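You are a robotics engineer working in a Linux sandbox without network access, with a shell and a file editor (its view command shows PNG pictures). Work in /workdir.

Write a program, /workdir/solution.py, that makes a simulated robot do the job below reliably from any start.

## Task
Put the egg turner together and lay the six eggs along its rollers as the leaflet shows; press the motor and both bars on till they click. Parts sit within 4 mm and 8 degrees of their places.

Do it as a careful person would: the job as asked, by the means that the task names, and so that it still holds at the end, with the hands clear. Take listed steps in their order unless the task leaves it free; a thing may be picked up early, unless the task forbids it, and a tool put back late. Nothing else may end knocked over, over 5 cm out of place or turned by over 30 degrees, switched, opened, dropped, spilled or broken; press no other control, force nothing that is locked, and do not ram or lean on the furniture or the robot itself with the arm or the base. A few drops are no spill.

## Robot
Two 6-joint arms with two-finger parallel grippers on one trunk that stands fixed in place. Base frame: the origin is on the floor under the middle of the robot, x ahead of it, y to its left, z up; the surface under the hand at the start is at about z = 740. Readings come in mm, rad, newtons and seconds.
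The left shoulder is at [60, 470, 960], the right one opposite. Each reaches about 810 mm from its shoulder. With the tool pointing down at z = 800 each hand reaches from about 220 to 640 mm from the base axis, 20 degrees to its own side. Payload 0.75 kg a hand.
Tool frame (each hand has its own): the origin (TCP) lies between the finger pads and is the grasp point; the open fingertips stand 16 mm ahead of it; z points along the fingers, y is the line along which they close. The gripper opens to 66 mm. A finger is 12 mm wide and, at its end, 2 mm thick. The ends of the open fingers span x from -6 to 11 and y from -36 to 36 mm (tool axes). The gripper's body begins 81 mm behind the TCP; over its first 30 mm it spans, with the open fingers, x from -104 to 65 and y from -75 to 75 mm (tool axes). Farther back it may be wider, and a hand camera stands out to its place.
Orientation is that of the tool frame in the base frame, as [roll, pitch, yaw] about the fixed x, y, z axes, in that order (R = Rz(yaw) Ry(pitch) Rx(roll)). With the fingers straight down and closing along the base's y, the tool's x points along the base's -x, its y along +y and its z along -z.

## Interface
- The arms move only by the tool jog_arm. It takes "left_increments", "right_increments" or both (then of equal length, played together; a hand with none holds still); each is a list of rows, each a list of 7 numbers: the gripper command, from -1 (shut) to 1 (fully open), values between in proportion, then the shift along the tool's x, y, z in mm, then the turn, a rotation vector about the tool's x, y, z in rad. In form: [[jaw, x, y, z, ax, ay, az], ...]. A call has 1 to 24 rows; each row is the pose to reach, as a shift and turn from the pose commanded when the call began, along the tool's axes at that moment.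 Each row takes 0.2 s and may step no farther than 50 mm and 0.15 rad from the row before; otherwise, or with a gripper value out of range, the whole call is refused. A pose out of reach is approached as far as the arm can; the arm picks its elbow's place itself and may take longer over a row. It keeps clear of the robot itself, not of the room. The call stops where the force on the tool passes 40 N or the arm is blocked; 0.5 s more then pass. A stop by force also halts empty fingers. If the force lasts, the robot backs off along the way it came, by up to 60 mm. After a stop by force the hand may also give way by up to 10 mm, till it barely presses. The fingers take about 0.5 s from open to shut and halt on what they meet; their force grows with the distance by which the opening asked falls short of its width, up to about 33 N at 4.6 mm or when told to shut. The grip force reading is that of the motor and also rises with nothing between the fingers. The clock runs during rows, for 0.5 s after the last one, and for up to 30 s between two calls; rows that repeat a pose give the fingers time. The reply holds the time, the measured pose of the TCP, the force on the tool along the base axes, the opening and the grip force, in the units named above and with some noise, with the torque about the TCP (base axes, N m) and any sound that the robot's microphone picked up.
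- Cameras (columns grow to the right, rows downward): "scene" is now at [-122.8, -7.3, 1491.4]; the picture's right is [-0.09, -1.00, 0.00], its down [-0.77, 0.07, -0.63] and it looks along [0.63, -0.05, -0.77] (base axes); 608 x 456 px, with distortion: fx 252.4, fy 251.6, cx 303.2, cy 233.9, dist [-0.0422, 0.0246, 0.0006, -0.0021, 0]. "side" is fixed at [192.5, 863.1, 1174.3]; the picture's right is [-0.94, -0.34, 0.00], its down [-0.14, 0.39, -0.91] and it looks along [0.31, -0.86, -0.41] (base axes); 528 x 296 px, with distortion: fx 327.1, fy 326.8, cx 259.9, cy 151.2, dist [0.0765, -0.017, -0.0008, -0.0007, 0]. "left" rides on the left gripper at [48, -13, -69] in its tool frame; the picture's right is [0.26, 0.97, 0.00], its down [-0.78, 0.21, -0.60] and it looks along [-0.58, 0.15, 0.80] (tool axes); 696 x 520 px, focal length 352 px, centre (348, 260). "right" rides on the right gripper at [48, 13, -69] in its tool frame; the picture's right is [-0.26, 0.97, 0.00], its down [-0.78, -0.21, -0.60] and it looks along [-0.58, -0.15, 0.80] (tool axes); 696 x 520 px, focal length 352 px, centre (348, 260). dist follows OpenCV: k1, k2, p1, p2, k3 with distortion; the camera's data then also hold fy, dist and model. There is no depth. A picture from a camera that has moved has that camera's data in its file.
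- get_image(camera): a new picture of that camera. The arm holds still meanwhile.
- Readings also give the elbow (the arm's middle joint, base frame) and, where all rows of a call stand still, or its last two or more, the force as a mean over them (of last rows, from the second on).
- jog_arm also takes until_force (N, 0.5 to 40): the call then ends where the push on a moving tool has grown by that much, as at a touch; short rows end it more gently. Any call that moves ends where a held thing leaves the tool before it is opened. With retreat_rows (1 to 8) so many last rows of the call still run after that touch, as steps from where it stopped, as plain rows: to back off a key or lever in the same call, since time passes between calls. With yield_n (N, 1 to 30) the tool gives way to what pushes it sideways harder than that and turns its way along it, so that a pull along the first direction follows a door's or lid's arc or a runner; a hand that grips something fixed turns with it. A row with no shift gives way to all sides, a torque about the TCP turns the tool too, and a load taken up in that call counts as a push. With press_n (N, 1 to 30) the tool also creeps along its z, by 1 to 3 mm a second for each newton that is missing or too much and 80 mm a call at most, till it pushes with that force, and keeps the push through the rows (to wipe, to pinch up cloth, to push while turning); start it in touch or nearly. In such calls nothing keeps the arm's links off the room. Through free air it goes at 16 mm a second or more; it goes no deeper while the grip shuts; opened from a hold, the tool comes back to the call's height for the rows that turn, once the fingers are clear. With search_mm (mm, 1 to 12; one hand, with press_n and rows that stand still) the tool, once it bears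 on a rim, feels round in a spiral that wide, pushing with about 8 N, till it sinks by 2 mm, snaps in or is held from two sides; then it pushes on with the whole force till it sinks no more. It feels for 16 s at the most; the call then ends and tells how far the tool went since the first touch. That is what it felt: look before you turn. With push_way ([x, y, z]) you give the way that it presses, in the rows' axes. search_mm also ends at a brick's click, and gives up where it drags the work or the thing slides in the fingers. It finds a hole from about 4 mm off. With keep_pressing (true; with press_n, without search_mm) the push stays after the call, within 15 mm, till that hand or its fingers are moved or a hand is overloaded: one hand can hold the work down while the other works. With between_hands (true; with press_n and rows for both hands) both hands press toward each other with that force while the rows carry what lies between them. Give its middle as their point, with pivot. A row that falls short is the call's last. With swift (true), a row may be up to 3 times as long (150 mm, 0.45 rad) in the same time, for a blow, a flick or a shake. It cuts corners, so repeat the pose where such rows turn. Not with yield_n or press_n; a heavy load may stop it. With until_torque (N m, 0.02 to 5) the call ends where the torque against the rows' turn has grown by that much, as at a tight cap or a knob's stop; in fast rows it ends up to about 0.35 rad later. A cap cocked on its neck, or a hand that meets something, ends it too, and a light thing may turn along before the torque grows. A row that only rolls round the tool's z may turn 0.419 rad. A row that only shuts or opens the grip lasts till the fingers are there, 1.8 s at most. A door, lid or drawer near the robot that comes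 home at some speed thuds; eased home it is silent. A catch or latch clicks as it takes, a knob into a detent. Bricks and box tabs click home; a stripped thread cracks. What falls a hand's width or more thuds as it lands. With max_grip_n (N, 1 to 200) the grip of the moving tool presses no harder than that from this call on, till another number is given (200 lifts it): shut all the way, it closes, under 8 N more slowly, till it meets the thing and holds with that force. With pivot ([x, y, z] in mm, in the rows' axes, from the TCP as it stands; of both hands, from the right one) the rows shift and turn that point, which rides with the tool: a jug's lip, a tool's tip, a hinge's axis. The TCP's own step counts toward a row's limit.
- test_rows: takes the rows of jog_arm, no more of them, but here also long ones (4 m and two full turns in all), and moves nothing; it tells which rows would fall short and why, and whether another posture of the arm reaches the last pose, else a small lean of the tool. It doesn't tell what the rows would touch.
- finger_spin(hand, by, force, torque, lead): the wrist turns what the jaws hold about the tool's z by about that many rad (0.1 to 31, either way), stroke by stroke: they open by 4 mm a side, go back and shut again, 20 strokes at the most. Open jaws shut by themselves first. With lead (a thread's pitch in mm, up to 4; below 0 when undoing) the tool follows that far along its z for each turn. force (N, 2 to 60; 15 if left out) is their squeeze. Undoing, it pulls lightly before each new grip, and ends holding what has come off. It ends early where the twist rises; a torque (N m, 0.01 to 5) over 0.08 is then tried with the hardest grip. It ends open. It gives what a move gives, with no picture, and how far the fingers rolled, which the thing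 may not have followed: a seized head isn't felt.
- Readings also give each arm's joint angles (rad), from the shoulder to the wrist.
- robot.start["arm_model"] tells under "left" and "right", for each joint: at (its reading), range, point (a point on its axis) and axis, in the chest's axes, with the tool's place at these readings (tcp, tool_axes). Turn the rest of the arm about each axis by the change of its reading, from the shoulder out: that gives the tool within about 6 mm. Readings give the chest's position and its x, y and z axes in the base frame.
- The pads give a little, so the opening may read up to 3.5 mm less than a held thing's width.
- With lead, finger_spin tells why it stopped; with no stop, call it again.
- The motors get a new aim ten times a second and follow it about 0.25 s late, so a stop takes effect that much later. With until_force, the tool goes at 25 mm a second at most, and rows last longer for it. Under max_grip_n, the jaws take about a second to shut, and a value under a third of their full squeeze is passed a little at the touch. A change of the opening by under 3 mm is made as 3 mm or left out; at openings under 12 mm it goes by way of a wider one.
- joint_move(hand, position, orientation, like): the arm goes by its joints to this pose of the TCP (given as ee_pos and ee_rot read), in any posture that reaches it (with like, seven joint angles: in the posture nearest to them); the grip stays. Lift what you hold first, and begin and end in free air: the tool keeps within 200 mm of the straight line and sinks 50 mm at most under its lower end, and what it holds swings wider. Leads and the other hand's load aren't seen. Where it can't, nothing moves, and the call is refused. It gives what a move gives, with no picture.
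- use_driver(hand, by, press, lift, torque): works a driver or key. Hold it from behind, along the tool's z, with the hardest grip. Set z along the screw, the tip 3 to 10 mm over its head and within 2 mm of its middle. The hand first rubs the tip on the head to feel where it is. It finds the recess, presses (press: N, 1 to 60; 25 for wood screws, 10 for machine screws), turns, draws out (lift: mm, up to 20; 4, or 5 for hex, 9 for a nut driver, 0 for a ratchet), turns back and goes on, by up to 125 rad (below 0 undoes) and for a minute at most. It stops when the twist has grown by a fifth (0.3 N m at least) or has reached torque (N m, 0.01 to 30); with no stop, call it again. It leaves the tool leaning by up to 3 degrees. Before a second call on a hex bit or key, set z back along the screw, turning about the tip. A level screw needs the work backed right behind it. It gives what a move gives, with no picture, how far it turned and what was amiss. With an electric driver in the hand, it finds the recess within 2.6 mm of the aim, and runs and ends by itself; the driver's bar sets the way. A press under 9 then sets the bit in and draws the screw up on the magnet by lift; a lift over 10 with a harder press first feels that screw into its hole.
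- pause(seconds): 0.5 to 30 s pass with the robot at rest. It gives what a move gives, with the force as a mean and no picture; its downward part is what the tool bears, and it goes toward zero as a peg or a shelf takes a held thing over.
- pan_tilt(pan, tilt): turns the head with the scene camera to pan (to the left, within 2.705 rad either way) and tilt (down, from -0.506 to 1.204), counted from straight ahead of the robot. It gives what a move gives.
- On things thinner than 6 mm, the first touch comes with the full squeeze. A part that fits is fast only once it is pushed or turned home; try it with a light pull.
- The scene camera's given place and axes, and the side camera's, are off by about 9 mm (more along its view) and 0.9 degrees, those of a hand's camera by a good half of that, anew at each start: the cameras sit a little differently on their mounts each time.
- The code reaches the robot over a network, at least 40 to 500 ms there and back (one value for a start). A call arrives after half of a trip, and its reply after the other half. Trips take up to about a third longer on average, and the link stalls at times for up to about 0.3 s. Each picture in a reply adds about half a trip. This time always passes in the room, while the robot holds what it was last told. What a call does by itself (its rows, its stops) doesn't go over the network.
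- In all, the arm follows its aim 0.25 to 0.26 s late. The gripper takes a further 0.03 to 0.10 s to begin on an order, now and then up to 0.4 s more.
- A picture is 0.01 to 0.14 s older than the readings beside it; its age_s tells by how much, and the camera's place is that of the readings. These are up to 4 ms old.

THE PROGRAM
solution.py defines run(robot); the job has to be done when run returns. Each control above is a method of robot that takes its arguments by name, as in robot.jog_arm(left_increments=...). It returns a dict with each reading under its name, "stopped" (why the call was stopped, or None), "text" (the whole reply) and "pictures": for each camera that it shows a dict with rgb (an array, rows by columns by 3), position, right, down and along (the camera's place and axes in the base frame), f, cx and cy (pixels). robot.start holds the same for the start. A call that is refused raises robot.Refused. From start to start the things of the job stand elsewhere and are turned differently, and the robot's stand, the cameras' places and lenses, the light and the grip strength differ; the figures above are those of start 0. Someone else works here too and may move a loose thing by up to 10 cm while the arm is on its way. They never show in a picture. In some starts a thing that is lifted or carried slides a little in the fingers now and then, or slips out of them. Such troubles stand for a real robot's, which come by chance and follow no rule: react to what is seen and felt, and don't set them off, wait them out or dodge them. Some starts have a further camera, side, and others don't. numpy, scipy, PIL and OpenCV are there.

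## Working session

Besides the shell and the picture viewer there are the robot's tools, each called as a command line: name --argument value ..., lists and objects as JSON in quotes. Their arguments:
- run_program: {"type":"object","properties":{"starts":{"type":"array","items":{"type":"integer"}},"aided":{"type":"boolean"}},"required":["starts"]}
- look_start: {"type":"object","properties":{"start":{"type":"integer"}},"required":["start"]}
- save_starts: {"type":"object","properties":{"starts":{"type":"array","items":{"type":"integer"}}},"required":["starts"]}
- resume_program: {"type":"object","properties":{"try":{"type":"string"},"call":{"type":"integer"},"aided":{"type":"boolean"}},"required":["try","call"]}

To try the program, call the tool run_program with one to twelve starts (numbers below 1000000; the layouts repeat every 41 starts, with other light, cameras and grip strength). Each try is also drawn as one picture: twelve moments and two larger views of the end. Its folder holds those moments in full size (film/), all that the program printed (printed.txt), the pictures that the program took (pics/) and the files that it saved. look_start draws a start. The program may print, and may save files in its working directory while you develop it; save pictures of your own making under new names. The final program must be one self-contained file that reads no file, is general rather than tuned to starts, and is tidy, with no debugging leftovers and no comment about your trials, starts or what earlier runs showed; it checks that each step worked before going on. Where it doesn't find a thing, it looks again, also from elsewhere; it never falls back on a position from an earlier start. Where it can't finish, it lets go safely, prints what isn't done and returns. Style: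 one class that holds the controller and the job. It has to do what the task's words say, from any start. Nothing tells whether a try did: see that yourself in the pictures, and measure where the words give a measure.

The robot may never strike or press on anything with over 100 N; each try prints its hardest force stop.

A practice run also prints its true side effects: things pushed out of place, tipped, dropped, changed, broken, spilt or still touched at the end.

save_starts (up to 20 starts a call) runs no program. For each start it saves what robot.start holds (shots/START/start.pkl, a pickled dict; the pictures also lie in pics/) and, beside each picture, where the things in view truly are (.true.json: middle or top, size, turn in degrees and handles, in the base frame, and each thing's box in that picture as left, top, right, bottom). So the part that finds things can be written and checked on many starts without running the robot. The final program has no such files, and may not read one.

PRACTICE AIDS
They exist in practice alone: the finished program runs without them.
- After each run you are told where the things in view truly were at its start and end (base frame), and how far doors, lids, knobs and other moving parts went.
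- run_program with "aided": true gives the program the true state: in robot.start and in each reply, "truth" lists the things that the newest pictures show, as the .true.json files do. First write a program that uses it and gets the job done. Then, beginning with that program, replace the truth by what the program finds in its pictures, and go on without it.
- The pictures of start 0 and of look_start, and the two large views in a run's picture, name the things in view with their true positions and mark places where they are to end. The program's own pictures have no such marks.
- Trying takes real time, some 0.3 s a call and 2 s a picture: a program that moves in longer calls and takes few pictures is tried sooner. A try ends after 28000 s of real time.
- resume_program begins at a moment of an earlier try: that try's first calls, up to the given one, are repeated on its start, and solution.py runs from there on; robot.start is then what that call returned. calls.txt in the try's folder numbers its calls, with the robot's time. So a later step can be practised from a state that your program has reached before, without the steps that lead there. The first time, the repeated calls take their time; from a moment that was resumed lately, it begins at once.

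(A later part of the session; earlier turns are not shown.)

```bash
cd /workdir && cat src/e_colour.py src/f_kinds.py
```

```text
# ---------------------------------------------------------------- colour maps (0 to 1)

def ramp(value, low, high):
    return np.clip((value - low) / (high - low), 0, 1)


# Colours go by the logarithms of brightness, red over green and blue over green, each compared with the table's.
BROWN = np.array([4.3, 0.32, -0.36], np.float32)
COLOURS = {
    "finger": lambda light, red, blue: np.exp(-(np.exp(light + np.maximum(np.maximum(red + 0.32, blue - 0.36), 0)) / 0.79) ** 2),
    "yellow": lambda light, red, blue: ramp(blue, -0.27, -0.55) * ramp(red, 0.28, 0.12) * ramp(red, -0.53, -0.42),
    "red": lambda light, red, blue: ramp(red, 0.3, 0.58) * ramp(blue, -0.3, -0.1),
    "green": lambda light, red, blue: ramp(red, -0.39, -0.51) * ramp(blue, 0.34, 0.24),
    "blue": lambda light, red, blue: ramp(blue - red, 0.76, 0.93) * ramp(blue, 0.39, 0.51),
    "white": lambda light, red, blue: ramp(blue - red, 0.28, 0.45) * ramp(blue - red, 0.9, 0.75) * ramp(light, 0, 0.45),
    "black": lambda light, red, blue: ramp(blue - red, 0.2, 0.4) * ramp(blue - red, 0.9, 0.75),
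    "shell": lambda light, red, blue: ramp(red - blue, 0.04, 0.17) * ramp(red, 0.45, 0.3) * ramp(red, -0.04, 0.04)
    * ramp(light, -0.1, 0.25),
    "wood": lambda light, red, blue: ramp(light, 0.2, 0.5) * ramp(blue, 0.14, 0.04) * ramp(blue, -0.55, -0.35)
    * ramp(red, 0.04, -0.04) * ramp(red, -0.4, -0.25),
}


def shades(view):
    red, green, blue = cv2.split(cv2.GaussianBlur(view.rgb.astype(np.float32), (0, 0), 0.8) + 4)
    return np.log(np.dstack([green, red / green, blue / green]))


def table_colour(view):
    """The shades of the bare table: the darker part of all that is brown, seen steeply and in front of the robot."""
    spots = np.mgrid[4:SIZE[0]:8, 4:SIZE[1]:8].reshape(2, -1).T
    ground = on_plane(view, spots, TABLE)
    found = shades(view)[spots[:, 1], spots[:, 0]]
    found = found[(view.blocked[spots[:, 1], spots[:, 0]] == 0) & (np.abs(ground[:, 0] - 480) < 240)
                  & (unit(view.camera[:3, 3] - ground)[:, 2] > 0.55)
                  & (np.abs(found[:, 1] - 0.33) < 0.17) & (np.abs(found[:, 2] + 0.36) < 0.2)]
    if len(found) < 30:
        return view.table
    return np.median(found[found[:, 0] <= np.percentile(found[:, 0], 30) + 0.4], 0)


@lru_cache(maxsize=16)
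def colour_map(view, name):
    return COLOURS[name](*cv2.split(shades(view) - view.table))


def blobs(view, name, least):
    """Pixel lists of the patches of a colour, largest first."""
    mask = ((colour_map(view, name) > 0.5) & (view.blocked == 0)).astype(np.uint8)
    count, labels, stats, _ = cv2.connectedComponentsWithStats(mask)
    order = [k for k in np.argsort(-stats[:, 4]) if k and stats[k, 4] >= least]
    return [np.argwhere(labels == k)[:, ::-1].astype(float) for k in order]


def on_plane(view, spots, height):
    rays = np.concatenate([(spots - CENTRE) / FOCAL, np.ones_like(spots[..., :1])], -1) @ view.camera[:3, :3].T
    return view.camera[:3, 3] + rays * (height - view.camera[2, 3]) / np.minimum(rays[..., 2:], -0.05)


# ---------------------------------------------------------------- the kinds of part and how to take them

def pitched(degrees):
    return spin(Y * np.radians(degrees))


def grips(point, closing, leans, depth, width, cost=0.0, lean_cost=0.0, pointing=-Z, rough=False):
    """Grasps whose fingertips reach depth beyond point, leaning about the closing line, with the camera either side.

    A rough grasp only serves to move a part to where it can be taken well.
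    """
    found = []
    for lean, side in product(leans, (-1, 1)):
        ahead, across = spin(closing * np.radians(lean)) @ pointing, side * closing
        axes = np.c_[np.cross(across, ahead), across, ahead]
        found.append(Record(at=pose(point + ahead * depth - axes @ PAD, axes), width=width, rough=rough,
                            cost=cost + lean_cost * (lean / 30) ** 2))
    return found


def bar_grips(half_width):
    """Upright grasps, deep or shallow, and slanting ones for a bar that lies close before the robot's deck."""
    found = [grasp for y in (0, -20, 20, -40, 40, -56, 56) for lean in range(-40, 41, 10) for grasp in grips(
        np.array([0, y, 4.5 + abs(lean) / 12]), X, [lean], 0, 2 * half_width, (y / 35) ** 2, 0.2)]
    for y, (height, cost) in product((0, -30, 30), ((7, 1.5), (9, 4))):
        found += grips(np.array([0, y, height]), X, [0], 0, 2 * half_width, (y / 35) ** 2 + cost)
    for y, rise in product((0, -30, 30), (1.5, 2.3, 3, 3.6)):
        slant = spin(Y * np.arctan2(rise, half_width))
        found += grips(np.array([0, y, 3.2 + 1.5 * rise]), slant @ X, [0], 0, 2 * np.hypot(half_width, rise),
                       (y / 35) ** 2 + rise ** 2 / 3, pointing=slant @ -Z, rough=True)
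    return found


def kind(name, model, colour, seats, grasps, rests, engage, most_drop, **options):
    """Rests are the poses in which a part lies on the table. It meets its seat from engage mm above it."""
    defaults = dict(round=False, flip=None, force=200, clicks=False, least_drop=0.5, leeway=4, lean=0.02, stable=1,
                    yaw_step=30, middle=np.zeros(3), body=model, long=False,
                    asides=((0, 0), (0, 0), (0, 1.2), (0, -1.2), (1.2, 0), (-1.2, 0), (0, 2.2), (0, -2.2)))
    own = Record(name=name, model=model, colour=colour, seats=seats, grasps=grasps, rests=rests, engage=engage,
                 most_drop=most_drop, **{**defaults, **options})
    rolls = [pose(axes=spin(X * roll)) for roll in np.radians(np.arange(0, 360, 7.5) if own.round else [0])]
    own.turns = np.array(rolls + ([own.flip @ roll for roll in rolls] if own.flip is not None else []))
    own.skin = np.concatenate([points[::len(points) // 90 + 1] for points in (
        outline(own.body, Y * 1e4)[0], outline(own.body, Z * 1e4)[0], own.body.corners)])
    return own


HALF_TURN = pose(axes=spin(Z * np.pi))
IDLER = kind(
    "idler gear", shape(rod(-13, 13, 4), rod(-5.5, 5.5, 15.25)), "red", body=shape(rod(-13, 13, 4), rod(-5.5, 5.5, 13.4)),
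    seats=[pose((GEAR_LINE, y, AXLE_HEIGHT)) for y in SLOTS[1::2]],
    grasps=grips(np.zeros(3), X, [0], -6, 11) + grips(np.zeros(3), X, [0], -9, 11, 0.8)
    + grips(np.zeros(3), Y, range(-50, 51, 10), 2.5, 27, 0.8, 0.1),
    rests=[pose(Z * 13.4), pose(Z * 12.4, pitched(49))], engage=23, most_drop=13, round=True, flip=HALF_TURN, yaw_step=20,
    lean=0.12)
ROLLER = kind(
    "roller", build_roller(), "white",
    seats=[pose((GEAR_LINE - 76.1, y, AXLE_HEIGHT)) for y in SLOTS[::2]],
    grasps=[grasp for x, leans in ((10, [0]), (-26, [0]), (18, [-15, 15]), (-34, [-15, 15]), (25, [-30, 30]),
                                   (-41, [-30, 30]), (38, [0]), (-54, [0]))
            for grasp in grips(X * x, Y, leans, 5, 28, (x / 45) ** 2, 0.3)],
    rests=[pose(Z * 18), pose(Z * AXLE_HEIGHT)], engage=24, most_drop=8, round=True, yaw_step=5, lean=0.06)
MOTOR = kind(
    "motor", build_motor(), "black",
    seats=[pose((91.8, MOTOR_SLOT, FLOOR))],
    grasps=[grasp for lean in (-50, -45, *range(-40, 41, 10), 45, 50)
            for grasp in grips(np.array([lean / 8, 0, 29 + abs(lean) / 8]), Y, [lean], 4, 44, 0, 0.2)
            + grips(np.array([lean / 5, 0, 37]), Y, [lean], 4, 44, 1.5, 0.2)
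            + grips(np.array([0, -lean / 5, 35 + abs(lean) / 25]), X, [lean], 2, 34, 0.8, 0.2)],
    rests=[pose()], engage=29, most_drop=2, clicks=True, yaw_step=20, middle=Z * 25)
GEAR_BAR, FRONT_BAR = (kind(
    name, build_bar(half_width, pegs), colour,
    seats=[pose(np.mean(pegs, 0))],
    grasps=bar_grips(half_width),
    rests=[pose()], engage=12, most_drop=2, flip=HALF_TURN, clicks=True, yaw_step=4, middle=Z * 10, long=True, leeway=5.5,
    asides=((0, 0), (0, 1.8), (0, -1.8), (0, 0), (0, 3.4), (0, -3.4), (1.2, 0), (-1.2, 0), (0, 5), (0, -5)))
    for name, half_width, pegs, colour in (("wide bar", 15, FAR_PEGS, "green"), ("narrow bar", 8.1, NEAR_PEGS, "blue")))
THERMOMETER = kind(
    "thermometer", build_thermometer(), "white",
    seats=[upright(*TUBE, 35.6)],
    grasps=grips(X * 6, Y, range(0, 181, 10), 3.5, 40, pointing=-X),
    rests=[upright(0, 0, 25), pose(Z * 20), pose(Z * 12, pitched(90)), pose(Z * 16.8, pitched(-33))], stable=2,
    engage=26, most_drop=14, round=True, middle=X * 6, leeway=10, lean=0.1)
EGG = kind(
    "egg", build_egg(), "shell",
    seats=[pose((x, y, 47)) for x in (7.3, -58.4) for y in SLOTS[1::2]],
    grasps=grips(X * -3, Y, range(-50, 51, 10), 4, 40, 0, 0.3) + grips(X * -3, Y, range(-50, 51, 10), 2.2, 40, 1, 0.3)
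    + grips(np.zeros(3), X, [0], 4, 53, 1, rough=True),
    rests=[pose(Z * 19.8)], engage=14, most_drop=3.5, round=True, force=9, least_drop=1)
KINDS = (IDLER, ROLLER, MOTOR, GEAR_BAR, FRONT_BAR, THERMOMETER, EGG)
FRAME_KIND = kind("frame", FRAME, "yellow", [], [], [pose()], 0, 0, yaw_step=5, middle=Z * FLOOR)
HOLDERS_KIND = kind("holders", HOLDERS, "wood", [], [], [pose()], 0, 0, yaw_step=360, middle=Z * FLOOR)


def upturned(own, at):
    """Of the poses that a round part shows alike, the one whose z is nearest to up."""
    return pose(at[:3, 3], along(at[:3, 0], Z if abs(at[2, 0]) < 0.95 else -X)) if own.round else at


def misfit(own, at, goal):
    """The step from a part's pose to the nearest pose that looks like the goal."""
    steps = [offset(at, end) for end in ([goal] if own.flip is None else [goal, goal @ own.flip])]
    if own.round:
        ways = [goal[:3, 0]] if own.flip is None else [goal[:3, 0], -goal[:3, 0]]
        steps = [np.r_[steps[0][:3], unit(np.cross(at[:3, 0], way)) * np.arccos(np.clip(at[:3, 0] @ way, -1, 1))] for way in ways]
    return min(steps, key=lambda step: np.linalg.norm(step[3:]))


def seat_of(own, at, frame):
    """The number of the seat in which a part lies, if any. One that clicks may still stand proud of it."""
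    size = np.linalg.norm(own.skin, axis=1).max()
    for k, seat in enumerate(own.seats):
        step = misfit(own, at, frame @ seat)
        if (np.linalg.norm(step[:2]) < 3.2 and -(7 if own.clicks else 4) < step[2] < 4
                and np.linalg.norm(step[3:]) < min(0.12, (6 if own.clicks else 4) / size)):
            return k
    return None
```

```bash
cd /workdir && cat src/g_ground.py
```

```text
# ---------------------------------------------------------------- the table seen from above

CORNER, EXTENT = np.array([120.0, -950.0]), (800, 1900)
CELL = 2.0
CELLS = np.mgrid[:EXTENT[0]:CELL, :EXTENT[1]:CELL].transpose(1, 2, 0) + CORNER
DECK = np.array([177.5, 838.0])  # the front edge and top of the robot's own deck, as the arms keep clear of it


def footprint(model, at, size=CELLS.shape[:2], corner=CORNER):
    mask = np.zeros(size, np.uint8)
    for hull in model.hulls:
        polygon = cv2.convexHull(((apply(at, hull)[:, :2] - corner) / CELL)[:, ::-1].astype(np.float32))
        cv2.fillConvexPoly(mask, np.round(polygon * 8).astype(np.int32), 1, shift=3)
    return mask


def disc(radius):
    return cv2.getStructuringElement(cv2.MORPH_ELLIPSE if radius < 12 else cv2.MORPH_RECT, (2 * radius + 1,) * 2)


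def mosaic(views, colour, height):
    """How much each place on a level plane shows a colour, in the views that look down on it most steeply."""
    places = np.dstack([CELLS, np.full(CELLS.shape[:2], height)]).astype(np.float32)
    total, weights = 0, 0.004
    for view in views:
        ahead = apply(inverse(view.camera).astype(np.float32), places)
        spots = pixels(ahead)
        steep = (view.camera[2, 3] - height) / np.linalg.norm(ahead, axis=2)
        weight = (sample(view.blocked, spots) == 0) * steep ** 8
        total, weights = total + weight * sample(colour_map(view, colour), spots), weights + weight
    return (total / weights).astype(np.float32)


def tall_things(views, beyond):
    """The height of what stands at the back of the table: the leaning leaflet and the basket."""
    heights = np.zeros(CELLS.shape[:2], np.float32)
    for colour, blur, slope, top, overhang in (("white", 1, 1.9, 330, 0), ("wood", 3, 100, 135, 7)):
        mask = ((cv2.GaussianBlur(mosaic(views, colour, TABLE), (0, 0), blur) > 0.5 / blur ** 0.7)
                & (CELLS[..., 0] > beyond)).astype(np.uint8)
        closed = cv2.morphologyEx(mask, cv2.MORPH_CLOSE, disc(2))
        outlines = cv2.findContours(closed, cv2.RETR_EXTERNAL, cv2.CHAIN_APPROX_SIMPLE)[0]
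        solid = cv2.morphologyEx(cv2.drawContours(mask * 0, outlines, -1, 1, -1), cv2.MORPH_OPEN, disc(11))
        for outer in cv2.findContours(solid, cv2.RETR_EXTERNAL, cv2.CHAIN_APPROX_SIMPLE)[0]:
            if cv2.contourArea(outer) > 2500:
                body = cv2.dilate(cv2.fillConvexPoly(mask * 0, cv2.convexHull(outer), 1), disc(overhang))
                heights = np.maximum(heights, np.minimum(body.cumsum(0) * CELL * slope, top) * body.any(0))
    return heights.astype(np.float32)


def top_of(model, at):
    """The upper side of a shape on a millimetre grid: (slices, heights) for each of its pieces."""
    back = inverse(at)
    for hull, faces in zip(model.hulls, model.solids.faces):
        corners = apply(at, hull)[:, :2] - CORNER
        low, high = np.maximum(corners.min(0).astype(int), 0), np.minimum(corners.max(0).astype(int) + 2, EXTENT)
        if (high > low).all():
            faces = faces[faces[:, 3] > -999] @ back
            places = np.mgrid[low[0]:high[0], low[1]:high[1]].transpose(1, 2, 0) + CORNER
            rises = np.where(np.abs(faces[:, 2]) < 1e-4, 1e-4, faces[:, 2])
            levels = -(places @ faces[:, :2].T + faces[:, 3] - 0.05) / rises
            top, bottom = levels[..., rises > 0].min(2), levels[..., rises < 0].max(2)
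            yield np.s_[low[0]:high[0], low[1]:high[1]], np.where(top >= bottom, top, 0)


def ground_of(tall, things, *without):
    """The height of everything on the table, by the margin round it; what is above it can be reached straight down."""
    heights = cv2.resize(tall, EXTENT[::-1], interpolation=cv2.INTER_NEAREST) + np.float32(TABLE)
    for thing in (thing for thing in things if thing not in without):
        if thing.drawn is None or thing.drawn[0] is not thing.at:
            thing.drawn = thing.at, list(top_of(thing.kind.model, thing.at))
        for cells, top in thing.drawn[1]:
            heights[cells] = np.maximum(heights[cells], top)
    return {0: heights}


def under(ground, places, margin):
    if margin not in ground:
        ground[margin] = cv2.dilate(ground[0], disc(margin))
    cells = np.clip((places[..., :2] - CORNER + 0.5).astype(int), 0, np.array(EXTENT) - 1)
    return ground[margin][cells[..., 0], cells[..., 1]]


def spread_out(poses, points):
    return points @ poses[:, :3, :3].transpose(0, 2, 1) + poses[:, None, :3, 3]


def lift(ground, poses, points, margin, air=0.0, deck=(0, 0)):
    """How far each pose must rise for its points to pass by air over all within margin of them, and over the deck."""
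    places = spread_out(poses, points)
    tops = np.maximum(under(ground, places, margin) + air, (places[..., 0] < deck[0]) * deck[1])
    return (tops - places[..., 2]).max(1)


# ---------------------------------------------------------------- finding things

SURE, LIKELY = 0.36, 0.12  # how well colour and edges together must bear out a find


def thing_of(own, at):
    return Record(kind=own, at=at, drawn=None, seat=None, pressed=False, tried=np.zeros(len(own.grasps)))


def best_views(views, own, at, most=3):
    """The views that show the most of a thing, and the most steeply."""
    points = apply(at, own.model.corners[::max(1, len(own.model.corners) // 60)])

    def worth(view):
        ahead = apply(inverse(view.camera), points)
        free = (sample(view.blocked, pixels(ahead)) == 0) & (ahead[:, 2] > 10)
        return free.mean() ** 2 * unit(view.camera[:3, 3] - at[:3, 3])[2] ** 3

    ranked = sorted(((worth(view), k) for k, view in enumerate(views)), reverse=True)
    return [views[k] for value, k in ranked if value > 0.25 * ranked[0][0] and views[k].arm is views[ranked[0][1]].arm][:most]


def near(things, own, at):
    """The shapes and poses of the things that may hide parts of this one."""
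    size = np.linalg.norm(own.model.corners, axis=1).max()
    return [(other.kind.model, other.at) for other in things
            if distance(other.kind.model.solids, apply(inverse(other.at), at[None, :3, 3]), size + 30)[0] < size + 25]


def merit(own, result):
    """A fit's score, less what it loses for sinking into the table or for showing too little."""
    sunk = TABLE - 6 - apply(result.at, own.model.corners)[:, 2].min()
    return result.score * min(1, result.count / 20) - max(sunk, 0) / 25


def identify(own, guesses, views, others):
    """Fit a part from each of several guessed poses, and keep the best."""
    loose = (8, 8, 5, 0.02, 0.04, 0.3)
    scale = min(350 / np.linalg.norm(views[0].camera[:3, 3] - guesses[0][:3, 3]), 2.5)
    results = []
    for guess in guesses:
        axes = along(guess[:3, 0] * [1, 1, 0] + 1e-6 * X)
        rough = fit(own.model, guess, views[:1], loose, (int(9 * scale), int(4 * scale)), others, own.colour, axes)
        for start, reaches in ((rough.at, (4, 3)), (guess, (int(6 * scale), 4, 3))):
            results.append((fit(own.model, start, views[:1], loose, reaches, others, axes=axes, prior=guess), guess, axes))
    results.sort(key=lambda entry: -merit(own, entry[0]))
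    loose = (10, 10, 7, 0.03, 0.06, 0.4)
    finer = []
    for result, guess, axes in results[:5]:
        finer.append(fit(own.model, result.at, views, loose, (6, 3, 3), others, axes=axes, prior=guess))
        finer[-1].score = (merit(own, finer[-1]) + merit(own, result)) / 2
    return max(finer, key=lambda result: result.score)


def refit(own, at, views, others, slack, turns, axes=np.eye(3)):
    """Fit a thing that lies within about slack mm, and turns rad about the axes, of a pose."""
    away = np.linalg.norm(views[-1].camera[:3, 3] - apply(at, own.middle))
    reach = int(np.clip(1.5 * np.max(slack) * FOCAL / away, 6, 30))
    loose = (*np.broadcast_to(slack, 3), *turns)
    rough = fit(own.model, at, views[-1:], loose, (reach, reach // 2), others, own.colour, axes)
    tries = ((at, (reach, reach // 2 + 1, 4, 3)), (at, (5, 3, 3)), (rough.at, (6, 3, 3)))
    return max((fit(own.model, start, views, loose, reaches, others, axes=axes, prior=at) for start, reaches in tries),
               key=lambda result: result.score)


def refit_part(own, at, views, others, slack):
    level = along(at[:3, 0] * [1, 1, 0] + 1e-6 * X)
    standing = abs(at[2, 0]) > 0.95
    return refit(own, at, views, others, slack, (own.lean if standing else 0.01, own.lean, 0.15), level)


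def settled(own, at):
    """The pose with the tilt of the most alike of the ways in which a part rests."""
    rest = min(own.rests, key=lambda rest: abs(np.arcsin(rest[2, 0]) - np.arcsin(np.clip(at[2, 0], -1, 1))))
    return pose(at[:3, 3], along(at[:3, 0] * [1, 1, 0] + 1e-6 * X) @ rest[:3, :3])


def true_axis(own, at, views, others):
    """One picture does not tell how an egg is pitched, but each gives a plane that holds its axis."""
    planes = 0.003 * (np.eye(3) - np.outer(at[:3, 0], at[:3, 0]))
    for view in views:
        seen = refit(own, at, [view], others, 4, (0.01, 0.2, 0.2), upturned(own, at)[:3, :3])
        if seen.score > 0.7 and seen.count > 25:
            normal = unit(np.cross(seen.at[:3, 3] - view.camera[:3, 3], seen.at[:3, 0]))
            planes = planes + np.outer(normal, normal)
    axis = np.linalg.eigh(planes)[1][:, 0]
    return pose(at[:3, 3], along(axis * np.sign(axis @ at[:3, 0])))


def pointed(at, views, others):
    """Of an egg's pose and that pose turned end for end, the one that its outlines follow closely."""
    def sharpness(guess):
        results = [fit(EGG.model, guess, [view], (4, 4, 4, 0.001, 0.01, 0.01), (8, 4, 3, 3), others,
                       axes=upturned(EGG, guess)[:3, :3]) for view in views]
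        return sum(result.sharp * result.count for result in results)

    return upturned(EGG, max((at, at @ HALF_TURN), key=sharpness))


def fills(own, at, view, alike):
    """Whether a part's colour shows within its outline at a pose, and nowhere just outside it but on parts alike."""
    seen = inverse(view.camera) @ at
    scale, inside = FOCAL / max(seen[2, 3], 40), silhouette(own.model, seen)
    coloured = (colour_map(view, own.colour) > 0.5) & (view.blocked == 0)
    for other in alike:
        coloured &= silhouette(own.model, inverse(view.camera) @ other, int(3 * scale)) == 0
    away = cv2.distanceTransform(1 - inside, cv2.DIST_L2, 3) / scale
    return ((coloured & (inside > 0)).sum() > 0.1 * inside.sum()
            and (coloured & (away > 1) & (away < 10)).sum() < 13 * scale ** 2)


def shows_ends(own, at, view):
    half, top = own.model.corners[:, 1:].max(0)
    return not sample(view.blocked, pixels(apply(inverse(view.camera) @ at, np.array([(0, half, top), (0, -half, top)])))).any()


def slid_along(own, at, view):
    """How far a bar lies from a pose along its length, where its colour plainly ends elsewhere."""
    half_width, half, top = own.model.corners.max(0)
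    places, shifts = np.arange(-half - 30, half + 30, 0.5), np.arange(-25, 25.1, 0.5)
    lines = np.array([[(x * half_width, y, z) for y in places] for x in (-0.7, 0.7) for z in (0, top)])
    ahead = apply(inverse(view.camera) @ at, lines)
    spots = pixels(ahead)
    shown = ((sample(view.blocked, spots) == 0) & (ahead[..., 2] > 10)).all(0)
    coloured = sample(colour_map(view, own.colour), spots).reshape(2, 2, -1).min(1).max(0)
    votes = (2 * coloured - 1) * shown * np.linalg.norm(np.gradient(spots[1], axis=0), axis=1)
    gains = (np.abs(places - shifts[:, None]) < half) @ votes - 9 * (shifts != 0) - 0.2 * np.abs(shifts)
    return shifts[gains.argmax()]


def lying(own):
    """All the ways in which a part may lie, with its middle over the origin."""
    yaws = np.radians(np.arange(0, 360, own.yaw_step))
    poses = [pose(axes=spin(Z * yaw)) @ rest for rest in own.rests
             for yaw in (yaws[:1] if own.round and abs(rest[2, 0]) > 0.99 else
                         yaws[yaws < np.pi] if own.flip is not None and abs(rest[2, 0]) < 0.01 else yaws)]
    return [shifted(at, apply(at, own.middle) * [-1, -1, 0] + Z * TABLE) for at in poses]


def search(own, wanted, views, things, allowed, least=SURE):
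    """Find up to wanted parts of a kind: by their outline in the mosaic of their colour, then by their edges."""
    poses = lying(own)
    heights = [apply(at, own.middle)[2] for at in poses]
    mosaics = {height: mosaic(views, own.colour, height + 3) for height in set(np.round(heights))}
    half = int(np.linalg.norm(own.model.corners, axis=1).max() / CELL) + 8
    taken = sum((footprint(thing.kind.model, thing.at) for thing in things if thing.kind.seats), np.zeros(allowed.shape)) > 0
    scores = []
    for at, height in zip(poses, np.round(heights)):
        inside = footprint(own.model, at, (2 * half + 1,) * 2, -half * CELL)
        ring = cv2.dilate(inside, disc(5)) - cv2.dilate(inside, disc(1))
        score = cv2.filter2D(mosaics[height] * ~taken, -1, inside / inside.sum() - 0.7 * ring / ring.sum())
        scores.append(np.clip(score * 250, 0, 255).astype(np.uint8))
    scores = np.array(scores)
    peaks, found = scores.max(0) * allowed, {}
    for _ in range(wanted + 9):
        row, column = np.unravel_index(peaks.argmax(), peaks.shape)
        if sum(worth > SURE for worth in found.values()) == wanted or peaks[row, column] < 250 * least:
            break
        low = np.maximum([row - 5, column - 5], 0)
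        window = scores[:, low[0]:row + 6, low[1]:column + 6]
        tops = window.max((1, 2))
        guesses = [shifted(poses[k], [*CELLS[tuple(low + np.unravel_index(window[k].argmax(), window[k].shape))], 0])
                   for k in np.argsort(-tops.astype(int))[:8 if half > 40 else 28] if tops[k] > 0.6 * tops.max()]
        seeing = best_views(views, own, guesses[0])
        result = identify(own, guesses, seeing, near([*things, *found], own, guesses[0])) if seeing else None
        at = guesses[0]
        if result and result.score ** 2 * peaks[row, column] > 250 * least:
            ray = seeing[0].camera[:3, 3] - result.at[:3, 3]
            sunk = max(TABLE - apply(result.at, own.body.corners)[:, 2].min(), 0) if own.seats else 0
            at = upturned(own, shifted(result.at, ray * sunk / ray[2]))
            found[thing_of(own, at)] = result.score ** 2 * peaks[row, column] / 250
        peaks[cv2.dilate(footprint(own.model, at), disc(7)) > 0] = 0
    return sorted(found, key=found.get, reverse=True)[:wanted]
```

```bash
cd /workdir && cat src/n_job.py
```

```text
    # ------------------------------------------------------------ keeping track of things

    def parts(self, own):
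        return [thing for thing in self.things if thing.kind is own]

    def others(self, thing):
        return near([other for other in self.things if other is not thing], thing.kind, thing.at)

    def set_frame(self, at):
        """Move the frame, and all that is seated in it."""
        frame = self.things[0]
        at = pose((*at[:2, 3], TABLE), along(at[:3, 0] * [1, 1, 0]))
        change = at @ inverse(frame.at)
        for thing in self.things:
            if thing.seat is not None:
                thing.at = change @ thing.at
        frame.at = self.frame = at

    def see_frame(self, view, slack=6):
        """Check on the frame. Returns False only where enough of it should show and it is not there."""
        others = self.others(self.things[0])
        close = fit(FRAME, self.frame, [view], (0.5, 0.5, 0.4, 0.001, 0.001, 0.002), (5, 3, 3), others)
        if close.count > 100 and close.score < 0.85:
            moved = refit(FRAME_KIND, self.frame, [view], others, (slack, slack, 0.1), (0.001, 0.001, slack / 300))
            if moved.count > 100 and moved.score > max(close.score + 0.14, 0.75):
                self.set_frame(moved.at)
                return True
        if close.score > 0.7:
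            self.set_frame(nudged(self.frame, offset(self.frame, close.at) * close.count / (close.count + 400)))
        return close.score > 0.5 or close.count < 200

    def see_part(self, thing, views, slack):
        """Refit a part. Its depth and tilt in a picture are least certain, so prefer a pose in which it would rest."""
        own, before, others = thing.kind, thing.at, self.others(thing)
        free = refit_part(own, before, views, others, slack)
        seen = free.count >= 20 and (free.score > 0.6 or own is IDLER and fills(own, free.at, views[-1], ()))
        if seen:
            at = upturned(own, free.at)
            ray = views[-1].camera[:3, 3] - at[:3, 3]
            for rest in self.resting(thing, at):
                start = pose(at[:3, 3] + ray * (rest[2, 3] - at[2, 3]) / max(ray[2], 50), rest[:3, :3])
                result = fit(own.model, start, views, (3, 3, 0.1, 0.003, 0.003, 0.1), (5, 3, 3), others)
                if result.score > free.score - 0.07:
                    at = upturned(own, result.at)
                    break
            if own.long:
                lengthwise = free.at if shows_ends(own, at, views[-1]) else before
                at = shifted(at, at[:3, 1] * (at[:3, 1] @ (lengthwise - at)[:3, 3]))
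                at = shifted(at, at[:3, 1] * slid_along(own, at, views[-1]))
            thing.at, thing.seat = at, seat_of(own, at, self.frame)
        return self.see_idler_seat(thing, before, views[-1]) or seen if own is IDLER else seen

    def see_idler_seat(self, thing, near_to, view):
        """A gear's teeth give edges everywhere, so tell by its colour whether it lies in a seat."""
        alike = [other.at for other in self.parts(IDLER) if other is not thing]
        for k, seat in enumerate(IDLER.seats):
            if np.linalg.norm((self.frame @ seat - near_to)[:3, 3]) < 14 and fills(IDLER, self.frame @ seat, view, alike):
                thing.at, thing.seat = thing.at if thing.seat == k else self.frame @ seat, k
                return True
        thing.seat = None
        return False

    def resting(self, thing, at):
        """The poses near a given one in which a part would be borne by a seat, or by what is under it."""
        own, poses = thing.kind, []
        tilts = [at] if own is EGG else [settled(own, at), at]
        for seat in own.seats:
            if np.linalg.norm((self.frame @ seat - at)[:3, 3]) < 9:
                poses += [shifted(tilts[0], Z * (self.frame @ seat - at)[2, 3])]
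        ground = self.ground(thing)
        for tilt in tilts:
            shaken = np.array([shifted(tilt, (x, y, 0)) for x, y in product((-2, -1, 0, 1, 2), repeat=2)])
            rise = lift(ground, shaken, own.skin, 0).min()
            if abs(rise) < 7:
                poses.append(shifted(tilt, Z * rise))
        return poses

    def recognise(self, thing, view):
        """Make sure, from close by, which way round a part lies."""
        own, middle = thing.kind, apply(thing.at, thing.kind.middle)
        guesses = [thing.at, pose(middle) @ HALF_TURN @ pose(-middle) @ thing.at]
        if len(lying(own)) < 30:
            poses = np.array([shifted(at, middle * [1, 1, 0]) for at in lying(own)])
            rises = lift(self.ground(thing), poses, own.skin, 0)
            guesses += [shifted(at, Z * rise) for at, rise in zip(poses, rises) if rise < 15]
        others = self.others(thing)
        rival, known = identify(own, guesses, [view], others), refit_part(own, thing.at, [view], others, 6)
        if rival.score > max(merit(own, known) + 0.03, 0.6):
            thing.at = upturned(own, rival.at)
        return self.see_part(thing, [view], 6)

    def see_around(self, thing, view):
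        """Bring what lies round a part up to date."""
        def within(other, reach):
            points = apply(inverse(other.at) @ thing.at, thing.kind.skin[::9])
            return distance(other.kind.model.solids, points, reach).min() < reach

        if within(self.things[0], 50):
            self.see_frame(view)
        for other in self.things[2:]:
            if other is not thing and other.seat is None and within(other, 35):
                self.see_part(other, [view], 4)

    def see_held(self, arm, view):
        """Refit what a hand holds; it can slide between the pads and turn about their closing line."""
        held, tool = arm.held, self.tool(arm)
        own, before, pad = held.thing.kind, held.thing.at, pose(PAD - Z * 4)
        result = refit(own, before, [view], (), (3, 0.5, 2), (0.01, 0.01, 0.01), tool[:3, :3])
        slides = product([0] if own.long else (0, -6, 6), (0, 6), (0, -0.15, 0.15, -0.3, 0.3))
        for x, z, turn in [(0, 0, 0)] if result.score > 0.8 else slides:
            start = tool @ pad @ screw(np.array([x, 0, z, 0, turn, 0])) @ inverse(pad) @ held.at
            other = fit(own.model, start, [view], (4, 0.5, 4, 0.02, 0.1, 0.02), (16, 8, 4, 3), axes=tool[:3, :3])
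            if other.count >= 20 and other.score > result.score + (0.2 if own is EGG else 0.06):
                result = other
        if result.score > 0.55:
            at = result.at
            if own.long:  # a bar's end shows at too flat an angle for more than a comparison with the first look
                slid = at[:3, 1] @ (at - before)[:3, 3]
                held.bias = slid if held.bias is None else held.bias
                at = shifted(at, -at[:3, 1] * (held.bias if abs(slid - held.bias) > 2 else slid))
                at = shifted(at, at[:3, 1] * slid_along(own, at, view))
            held.thing.at, held.at = at, inverse(tool) @ at

    def see_egg(self, thing, views):
        """Tell from two pictures how an egg is pitched and which end is the pointed one."""
        others = self.others(thing)
        thing.at = pointed(true_axis(EGG, thing.at, views, others), views, others)
        thing.seat = seat_of(EGG, thing.at, self.frame)

    def look_across(self, arm, thing, view):
        """Take a second picture of a part, from the side of its length that tells the most."""
        across = np.arctan2(thing.at[1, 0], thing.at[0, 0]) + np.pi / 2
        tools = [self.vantage(arm, thing.at[:3, 3], 190, leaning(0.5, toward, toward + np.pi + aside))
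                 for toward in (across, across + np.pi) for aside in (-1.2, 0, 1.2)]

        def shown(tool):
            rays = [unit(thing.at[:3, 3] - camera[:3, 3]) for camera in (view.camera, tool @ arm.mount)]
            return abs(np.cross(*rays) @ thing.at[:3, 0]) - 0.1 * strain(arm, tool)

        self.go(arm, max(tools, key=shown))
        return self.look(arm)

    def inspect(self):
        """Look at the frame from both sides and check all that has been laid into it and is not yet held in."""
        closed = any(thing.seat is not None for thing in self.parts(GEAR_BAR))
        laid = [thing for thing in self.things if thing.seat is not None and not thing.pressed
                and not (closed and thing.kind in (IDLER, ROLLER))]
        views = []
        for arm in self.arms:
            self.set_jaws(arm, FULL_OPENING)
            self.go(arm, self.vantage(arm, apply(self.frame, Z * 30), 270, leaning(0.35, -arm.side * 1.5, arm.side * 1.6)))
            views.append(self.look(arm))
            if not self.see_frame(views[-1], 12):
                return False
        for thing in laid:
            before = thing.at, thing.seat
            for view in views:
                thing.at, thing.seat = before
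                if self.see_part(thing, [view], 3) and thing.seat is not None:
                    break
            else:
                thing.seat = None
            if thing.kind is EGG and thing.seat is not None:
                self.see_egg(thing, views)
        return True

    def overview(self, ahead=35, away=370):
        """Pictures that look down on the whole table, each time from other places."""
        aside, views = 40 * (self.overviews % 3), []
        self.overviews += 1
        spots = [self.frame[:3, 3] + [ahead, 120 * k - aside, 0] for k in range(-4, 6)]
        for arm in self.arms:
            self.set_jaws(arm, FULL_OPENING)
            for spot in sorted((spot for spot in spots if arm.side * spot[1] > -70), key=lambda spot: arm.side * spot[1]):
                self.go(arm, self.vantage(arm, spot, away, leaning(0.25, arm.side * np.pi / 2, arm.side * np.pi / 2)))
                views.append(self.look(arm))
                views[-1].table = table_colour(views[-1])
            arm.table = np.median([view.table for view in views if view.arm is arm], 0)
        return views

    def allowed(self):
        """The places on the table where a part may lie."""
        x, y = self.things[1].at[:2, 3]
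        return (self.tall == 0) & (CELLS[..., 0] > x + TABLE_EDGE - 12) & (np.abs(CELLS[..., 1] - y) < 680)

    def find_parts(self, views):
        """Find every part that is not yet seated, looking again from elsewhere for any that does not show."""
        self.things = self.things[:2] + [thing for thing in self.things[2:] if thing.seat is not None]
        for elsewhere, least in ((None, SURE), ((-50, 320), SURE), ((110, 320), LIKELY)):
            missing = [own for own in (GEAR_BAR, FRONT_BAR, ROLLER, EGG, IDLER, MOTOR, THERMOMETER)
                       if len(self.parts(own)) < len(own.seats)]
            views = views + self.overview(*elsewhere) if elsewhere and missing else views
            for own in missing:
                self.things += search(own, len(own.seats) - len(self.parts(own)), views, self.things, self.allowed(), least)

    def survey(self):
        """Find everything anew that may have moved."""
        if not self.inspect():
            for found in search(FRAME_KIND, 1, self.overview(), [], self.allowed(), LIKELY):
                self.set_frame(found.at)
            if not self.inspect():
                raise Lost("the frame is not to be seen")
        self.find_parts(self.overview())

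    # ------------------------------------------------------------ taking and setting down

    def draw_up(self, arm, by):
        now = self.tool(arm)
        self.glide(arm, self.above(arm, now, now[2, 3] + by), speed=8)

    def size_up(self, move):
        """Look at a part from above, and plan its move anew by what shows."""
        arm, thing, own, tool = move.arm, move.thing, move.thing.kind, move.pick.tool
        self.set_jaws(arm, FULL_OPENING)
        if own.long:
            heading = np.arctan2(tool[1, 0], tool[0, 0])
            hover = self.vantage(arm, thing.at[:3, 3] + 70 * unit(tool[:3, 0] * [1, 1, 0]), 290, leaning(0, 0, heading))
        else:
            hover = tool @ pose(Z * -55)
            hover = shifted(hover, Z * max(headroom(self.ground(), arm, hover[None], FULL_OPENING, 8, 8)[0] + 20, 0))
        self.go(arm, hover)
        view = self.look(arm)
        self.see_around(thing, view)
        if not self.recognise(thing, view):
            raise Lost(f"the {own.name} is not where it was")
        if own is EGG:
            self.see_egg(thing, [view, self.look_across(arm, thing, view)])
        ground = self.ground(thing)
        goal = move.goal if move.seat is None else self.frame @ own.seats[move.seat]
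        return view, best_move(thing, picks_of(own, thing.at, ground, [arm]), places_of(own, goal, ground, [arm]),
                               goal, move.seat)

    def pick(self, planned):
        """Take a part. Returns False where a close look shows that the move has to be planned anew."""
        arm, thing, own, seat = planned.arm, planned.thing, planned.thing.kind, planned.thing.seat
        first, move = self.size_up(planned)
        if move.cost > min(FEASIBLE, planned.cost + 2 * EASY) or thing.seat not in (None, seat):
            return False
        thing.tried[move.grasp] += 2
        grip, before = inverse(thing.at) @ move.pick.tool, thing.at
        clear, *gaps, wide = (headroom(self.ground(), arm, move.pick.tool[None], gap, 4, 4)[0] for gap in (0, 20, 40, FULL_OPENING))
        clear = max(gap for gap in (clear, *gaps) if gap < clear + 40)
        if wide > clear + 7:
            self.set_jaws(arm, move.pick.opening)
        self.swing(arm, shifted(move.pick.tool, Z * (clear + 9)), 0)
        same_way = np.linalg.norm(offset(planned.pick.tool, move.pick.tool)[3:]) < 0.5 and not own.long
        if not self.see_part(thing, [first] * bool(same_way) + [self.look(arm)], 2):
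            raise Lost(f"the {own.name} is not where it was")
        tool = nudged(before, misfit(own, before, thing.at)) @ grip
        self.set_jaws(arm, move.pick.opening)
        for _ in range(2):
            self.line_up(arm, shifted(tool, Z * clear), PAD[None], 1.0)
            if self.lower(arm, tool) < 3:
                break
        else:
            raise Trouble(f"the fingers met something beside the {own.name}")
        miss = offset(np.eye(4), inverse(tool) @ self.tool(arm)) * [1, 0, 1, 0, 1, 0]
        self.set_jaws(arm, 0, own.force)
        if not -4.5 < arm.opening - own.grasps[move.grasp].width < 2.5:
            self.set_jaws(arm, move.pick.opening)
            raise Trouble(f"the {own.name} is not in the fingers")
        arm.held = Record(thing=thing, at=inverse(grip @ screw(miss)), width=arm.opening, origin=thing.at, bias=None)
        thing.seat = None
        if own.long:
            self.see_held(arm, self.look(arm))
        self.draw_up(arm, own.engage + 15)
        return True

    def ways_down(self, arm, goal, ground):
        """How to have the tool so that what it holds is at a goal."""
        own, grasp = arm.held.thing.kind, Record(at=inverse(arm.held.at), width=arm.held.width)
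        return approaches(own, goal, arm, ground, [grasp], (own.least_drop, own.most_drop))[0]

    def way_down(self, arm, goal):
        way = self.ways_down(arm, goal, self.ground())
        if way.cost > FEASIBLE:
            raise Trouble(f"the {arm.held.thing.kind.name} cannot be set down as it is held")
        return way

    def take_aim(self, arm, at_frame):
        """Check on what a hand holds, and on the frame if that is where it goes."""
        self.check_grip(arm)
        view = self.look(arm)
        self.see_held(arm, view)
        if at_frame and not (self.see_frame(view) or self.see_frame(view, 15)):
            raise Lost("the frame is not where it was")

    def check_grip(self, arm):
        if arm.held and arm.opening < arm.held.width / 2:
            thing, arm.held = arm.held.thing, None
            self.things.remove(thing)
            raise Lost(f"the {thing.kind.name} slipped out of the fingers")

    def place(self, arm, goal, seat=None):
        """Set down what a hand holds. Where it lands on a rim, lift it, look, and try a little to the side."""
        thing, own, at_frame = arm.held.thing, arm.held.thing.kind, seat is not None
        spot = own.seats[seat] if at_frame else inverse(self.frame) @ goal
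        for attempt, aside in enumerate(own.asides):
            if attempt % 3 == 0:
                self.go(arm, shifted(self.way_down(arm, self.frame @ spot).tool, Z * (own.engage + (90 if attempt else 35))))
                self.take_aim(arm, at_frame)
            way = self.way_down(arm, self.frame @ spot)
            self.swing(arm, shifted(way.tool, Z * (own.engage + 9)), 0)
            self.take_aim(arm, at_frame)
            at = way.tool @ arm.held.at
            tool = nudged(at, misfit(own, at, self.frame @ shifted(spot, (*aside, 0)))) @ inverse(arm.held.at)
            self.line_up(arm, shifted(tool, Z * (own.engage + 1)), apply(arm.held.at, own.skin), 0.7)
            self.sounds = ""
            if self.lower(arm, shifted(tool, Z * way.lift)) < (own.leeway if at_frame else 8):
                break
            self.glide(arm, shifted(tool, Z * (own.engage + 9)), speed=8)
        else:
            raise Trouble(f"the {own.name} does not go into its place")
        self.check_grip(arm)
        self.set_jaws(arm, way.opening)
        arm.held, thing.at = None, upturned(own, self.frame @ spot)
        thing.pressed = own.clicks and at_frame and self.clicked()
        self.draw_up(arm, 60 - way.lift)
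        if headroom(self.ground(), arm, self.tool(arm)[None], FULL_OPENING, 4, 4)[0] < 0:
            self.set_jaws(arm, FULL_OPENING)
        view = self.look(arm)
        if at_frame:
            self.see_frame(view)
        if not (self.see_part(thing, [view], 4) and (thing.seat is not None) == at_frame or self.recognise(thing, view)):
            raise Lost(f"the {own.name} did not stay where it was put")

    def put_aside(self, arm):
        """Set down what a hand holds on a free spot, or else where it came from."""
        ground = self.ground()
        spots = [*free_spots(arm.held.thing, ground, self.things[1].at, [{arm: 0}]), Record(at=arm.held.origin, cost=4)]
        self.place(arm, min(spots, key=lambda spot: spot.cost + self.ways_down(arm, spot.at, ground).cost).at)

    def clicked(self):
        return "snap" in self.sounds or "click" in self.sounds

    def push_down(self, thing, point):
        """Push on a point of a part with the shut fingertips, harder and harder. Returns whether it clicked."""
        spot = apply(thing.at, point)
        tools = ATTITUDES.copy()
        tools[:, :3, 3] = spot - tools[:, :3, :3] @ PAD
        costs = [wobble(arm, tools) + (np.arccos(-tools[:, 2, 2]) / 0.4) ** 2
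                 + 10 * np.maximum(headroom(self.ground(), arm, tools, 0, 2, 8) - 4, 0) for arm in self.arms]
        side, k = np.unravel_index(np.argmin(costs), np.shape(costs))
        arm = self.arms[side]
        self.set_jaws(arm, FULL_OPENING)
        self.go(arm, shifted(tools[k], Z * 35))
        if not self.see_frame(self.look(arm)):
            raise Lost("the frame is not where it was")
        tool = shifted(tools[k], apply(thing.at, point) - spot)
        self.set_jaws(arm, 0)
        self.line_up(arm, shifted(tool, Z * 4), PAD[None], 1.5)
        self.sounds = ""
        self.lower(arm, tool)
        start, rates = arm.command, jacobian(arm.hand, arm.read + arm.zero)[2]
        for force in range(4, 45, 4):
            if self.clicked() or not self.play(arm, [start - rates * force / STIFFNESS] * 2):
                break
        if not arm.astray:
            self.play(arm, [start])
        self.draw_up(arm, 50)
        return self.clicked()

    def press(self, thing):
        """Press a part home: in its middle, and if it does not click there, toward its ends too."""
        half, top = thing.kind.model.corners[:, 1:].max(0)
        for share in (0, 0.6, -0.6):
            if self.push_down(thing, np.array([0, share * half, top])):
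                break
            if not self.inspect():
                raise Lost("the frame is not where it was")
            if thing.seat is None:
                raise Trouble(f"the {thing.kind.name} is not in its place")
        else:
            self.doubts.append(f"the {thing.kind.name} is in its place and was pressed hard, but no click was heard")
        thing.pressed = True

    # ------------------------------------------------------------ the job

    def filled(self, own):
        return {thing.seat for thing in self.parts(own) if thing.seat is not None and (thing.pressed or not own.clicks)}

    def undone(self):
        """The kinds of part that are not all in place, in the leaflet's order."""
        return [own for own in KINDS if len(self.filled(own)) < len(own.seats)]

    def advance(self, own):
        """Do the next thing for a kind of part, and check the frame once the kind is complete."""
        proud = [thing for thing in self.parts(own) if own.clicks and thing.seat is not None]
        if proud:
            self.press(proud[0])
        else:
            move = plan(own, self.things, self.tall, self.arms)
            if move is None:
                raise Lost(f"no {own.name} is seen that can be reached")
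            if self.pick(move):
                self.place(move.arm, move.goal, move.seat)
        if own not in self.undone() and not self.inspect():
            raise Lost("the frame is not where it was")

    def free_hands(self):
        """Get both hands clear of the work and empty."""
        for arm in self.arms:
            if arm.astray or arm.held:
                self.rise(arm, CLEAR_HEIGHT)
            self.check_grip(arm)
            if arm.held:
                self.put_aside(arm)

    def let_go(self, arm):
        """Lower whatever a hand still holds onto what is under it, and take the hand away."""
        if arm.held:
            now = self.tool(arm)
            self.lower(arm, shifted(now, Z * lift(self.ground(), now[None], self.bulk(arm), 2, 1, arm.deck)[0]))
            self.set_jaws(arm, arm.held.width + 12)
            arm.held = None
        self.park(arm)

    def attempt(self, step, *arguments):
        """Carry out a step. Returns what went wrong, if anything did."""
        try:
            step(*arguments)
        except (Trouble, self.robot.Refused, ValueError) as trouble:
            print(f"Trouble: {trouble}")
            return trouble
        return None

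    def next_step(self):
        if not self.things:
            self.set_up()
        self.free_hands()
        if self.lost:
            self.survey()
            self.lost = False
        if self.undone():
            self.advance(self.undone()[0])

    def work(self):
        troubles, best = 0, 0
        for _ in range(MOST_STEPS):
            trouble = self.attempt(self.next_step)
            self.lost = self.lost or isinstance(trouble, (Lost, ValueError))
            done = sum(len(self.filled(own)) for own in KINDS)
            troubles, best = (troubles if done <= best else 0) + (trouble is not None), max(best, done)
            if troubles > MOST_TROUBLES or not (self.undone() or self.lost):
                break
        self.attempt(self.free_hands)
        for arm in self.arms:
            self.attempt(self.let_go, arm)
        for doubt in self.doubts:
            print(f"Not sure: {doubt}")
        print("Not done: " + ", ".join(own.name for own in self.undone()) if self.undone() else "Done.")
```

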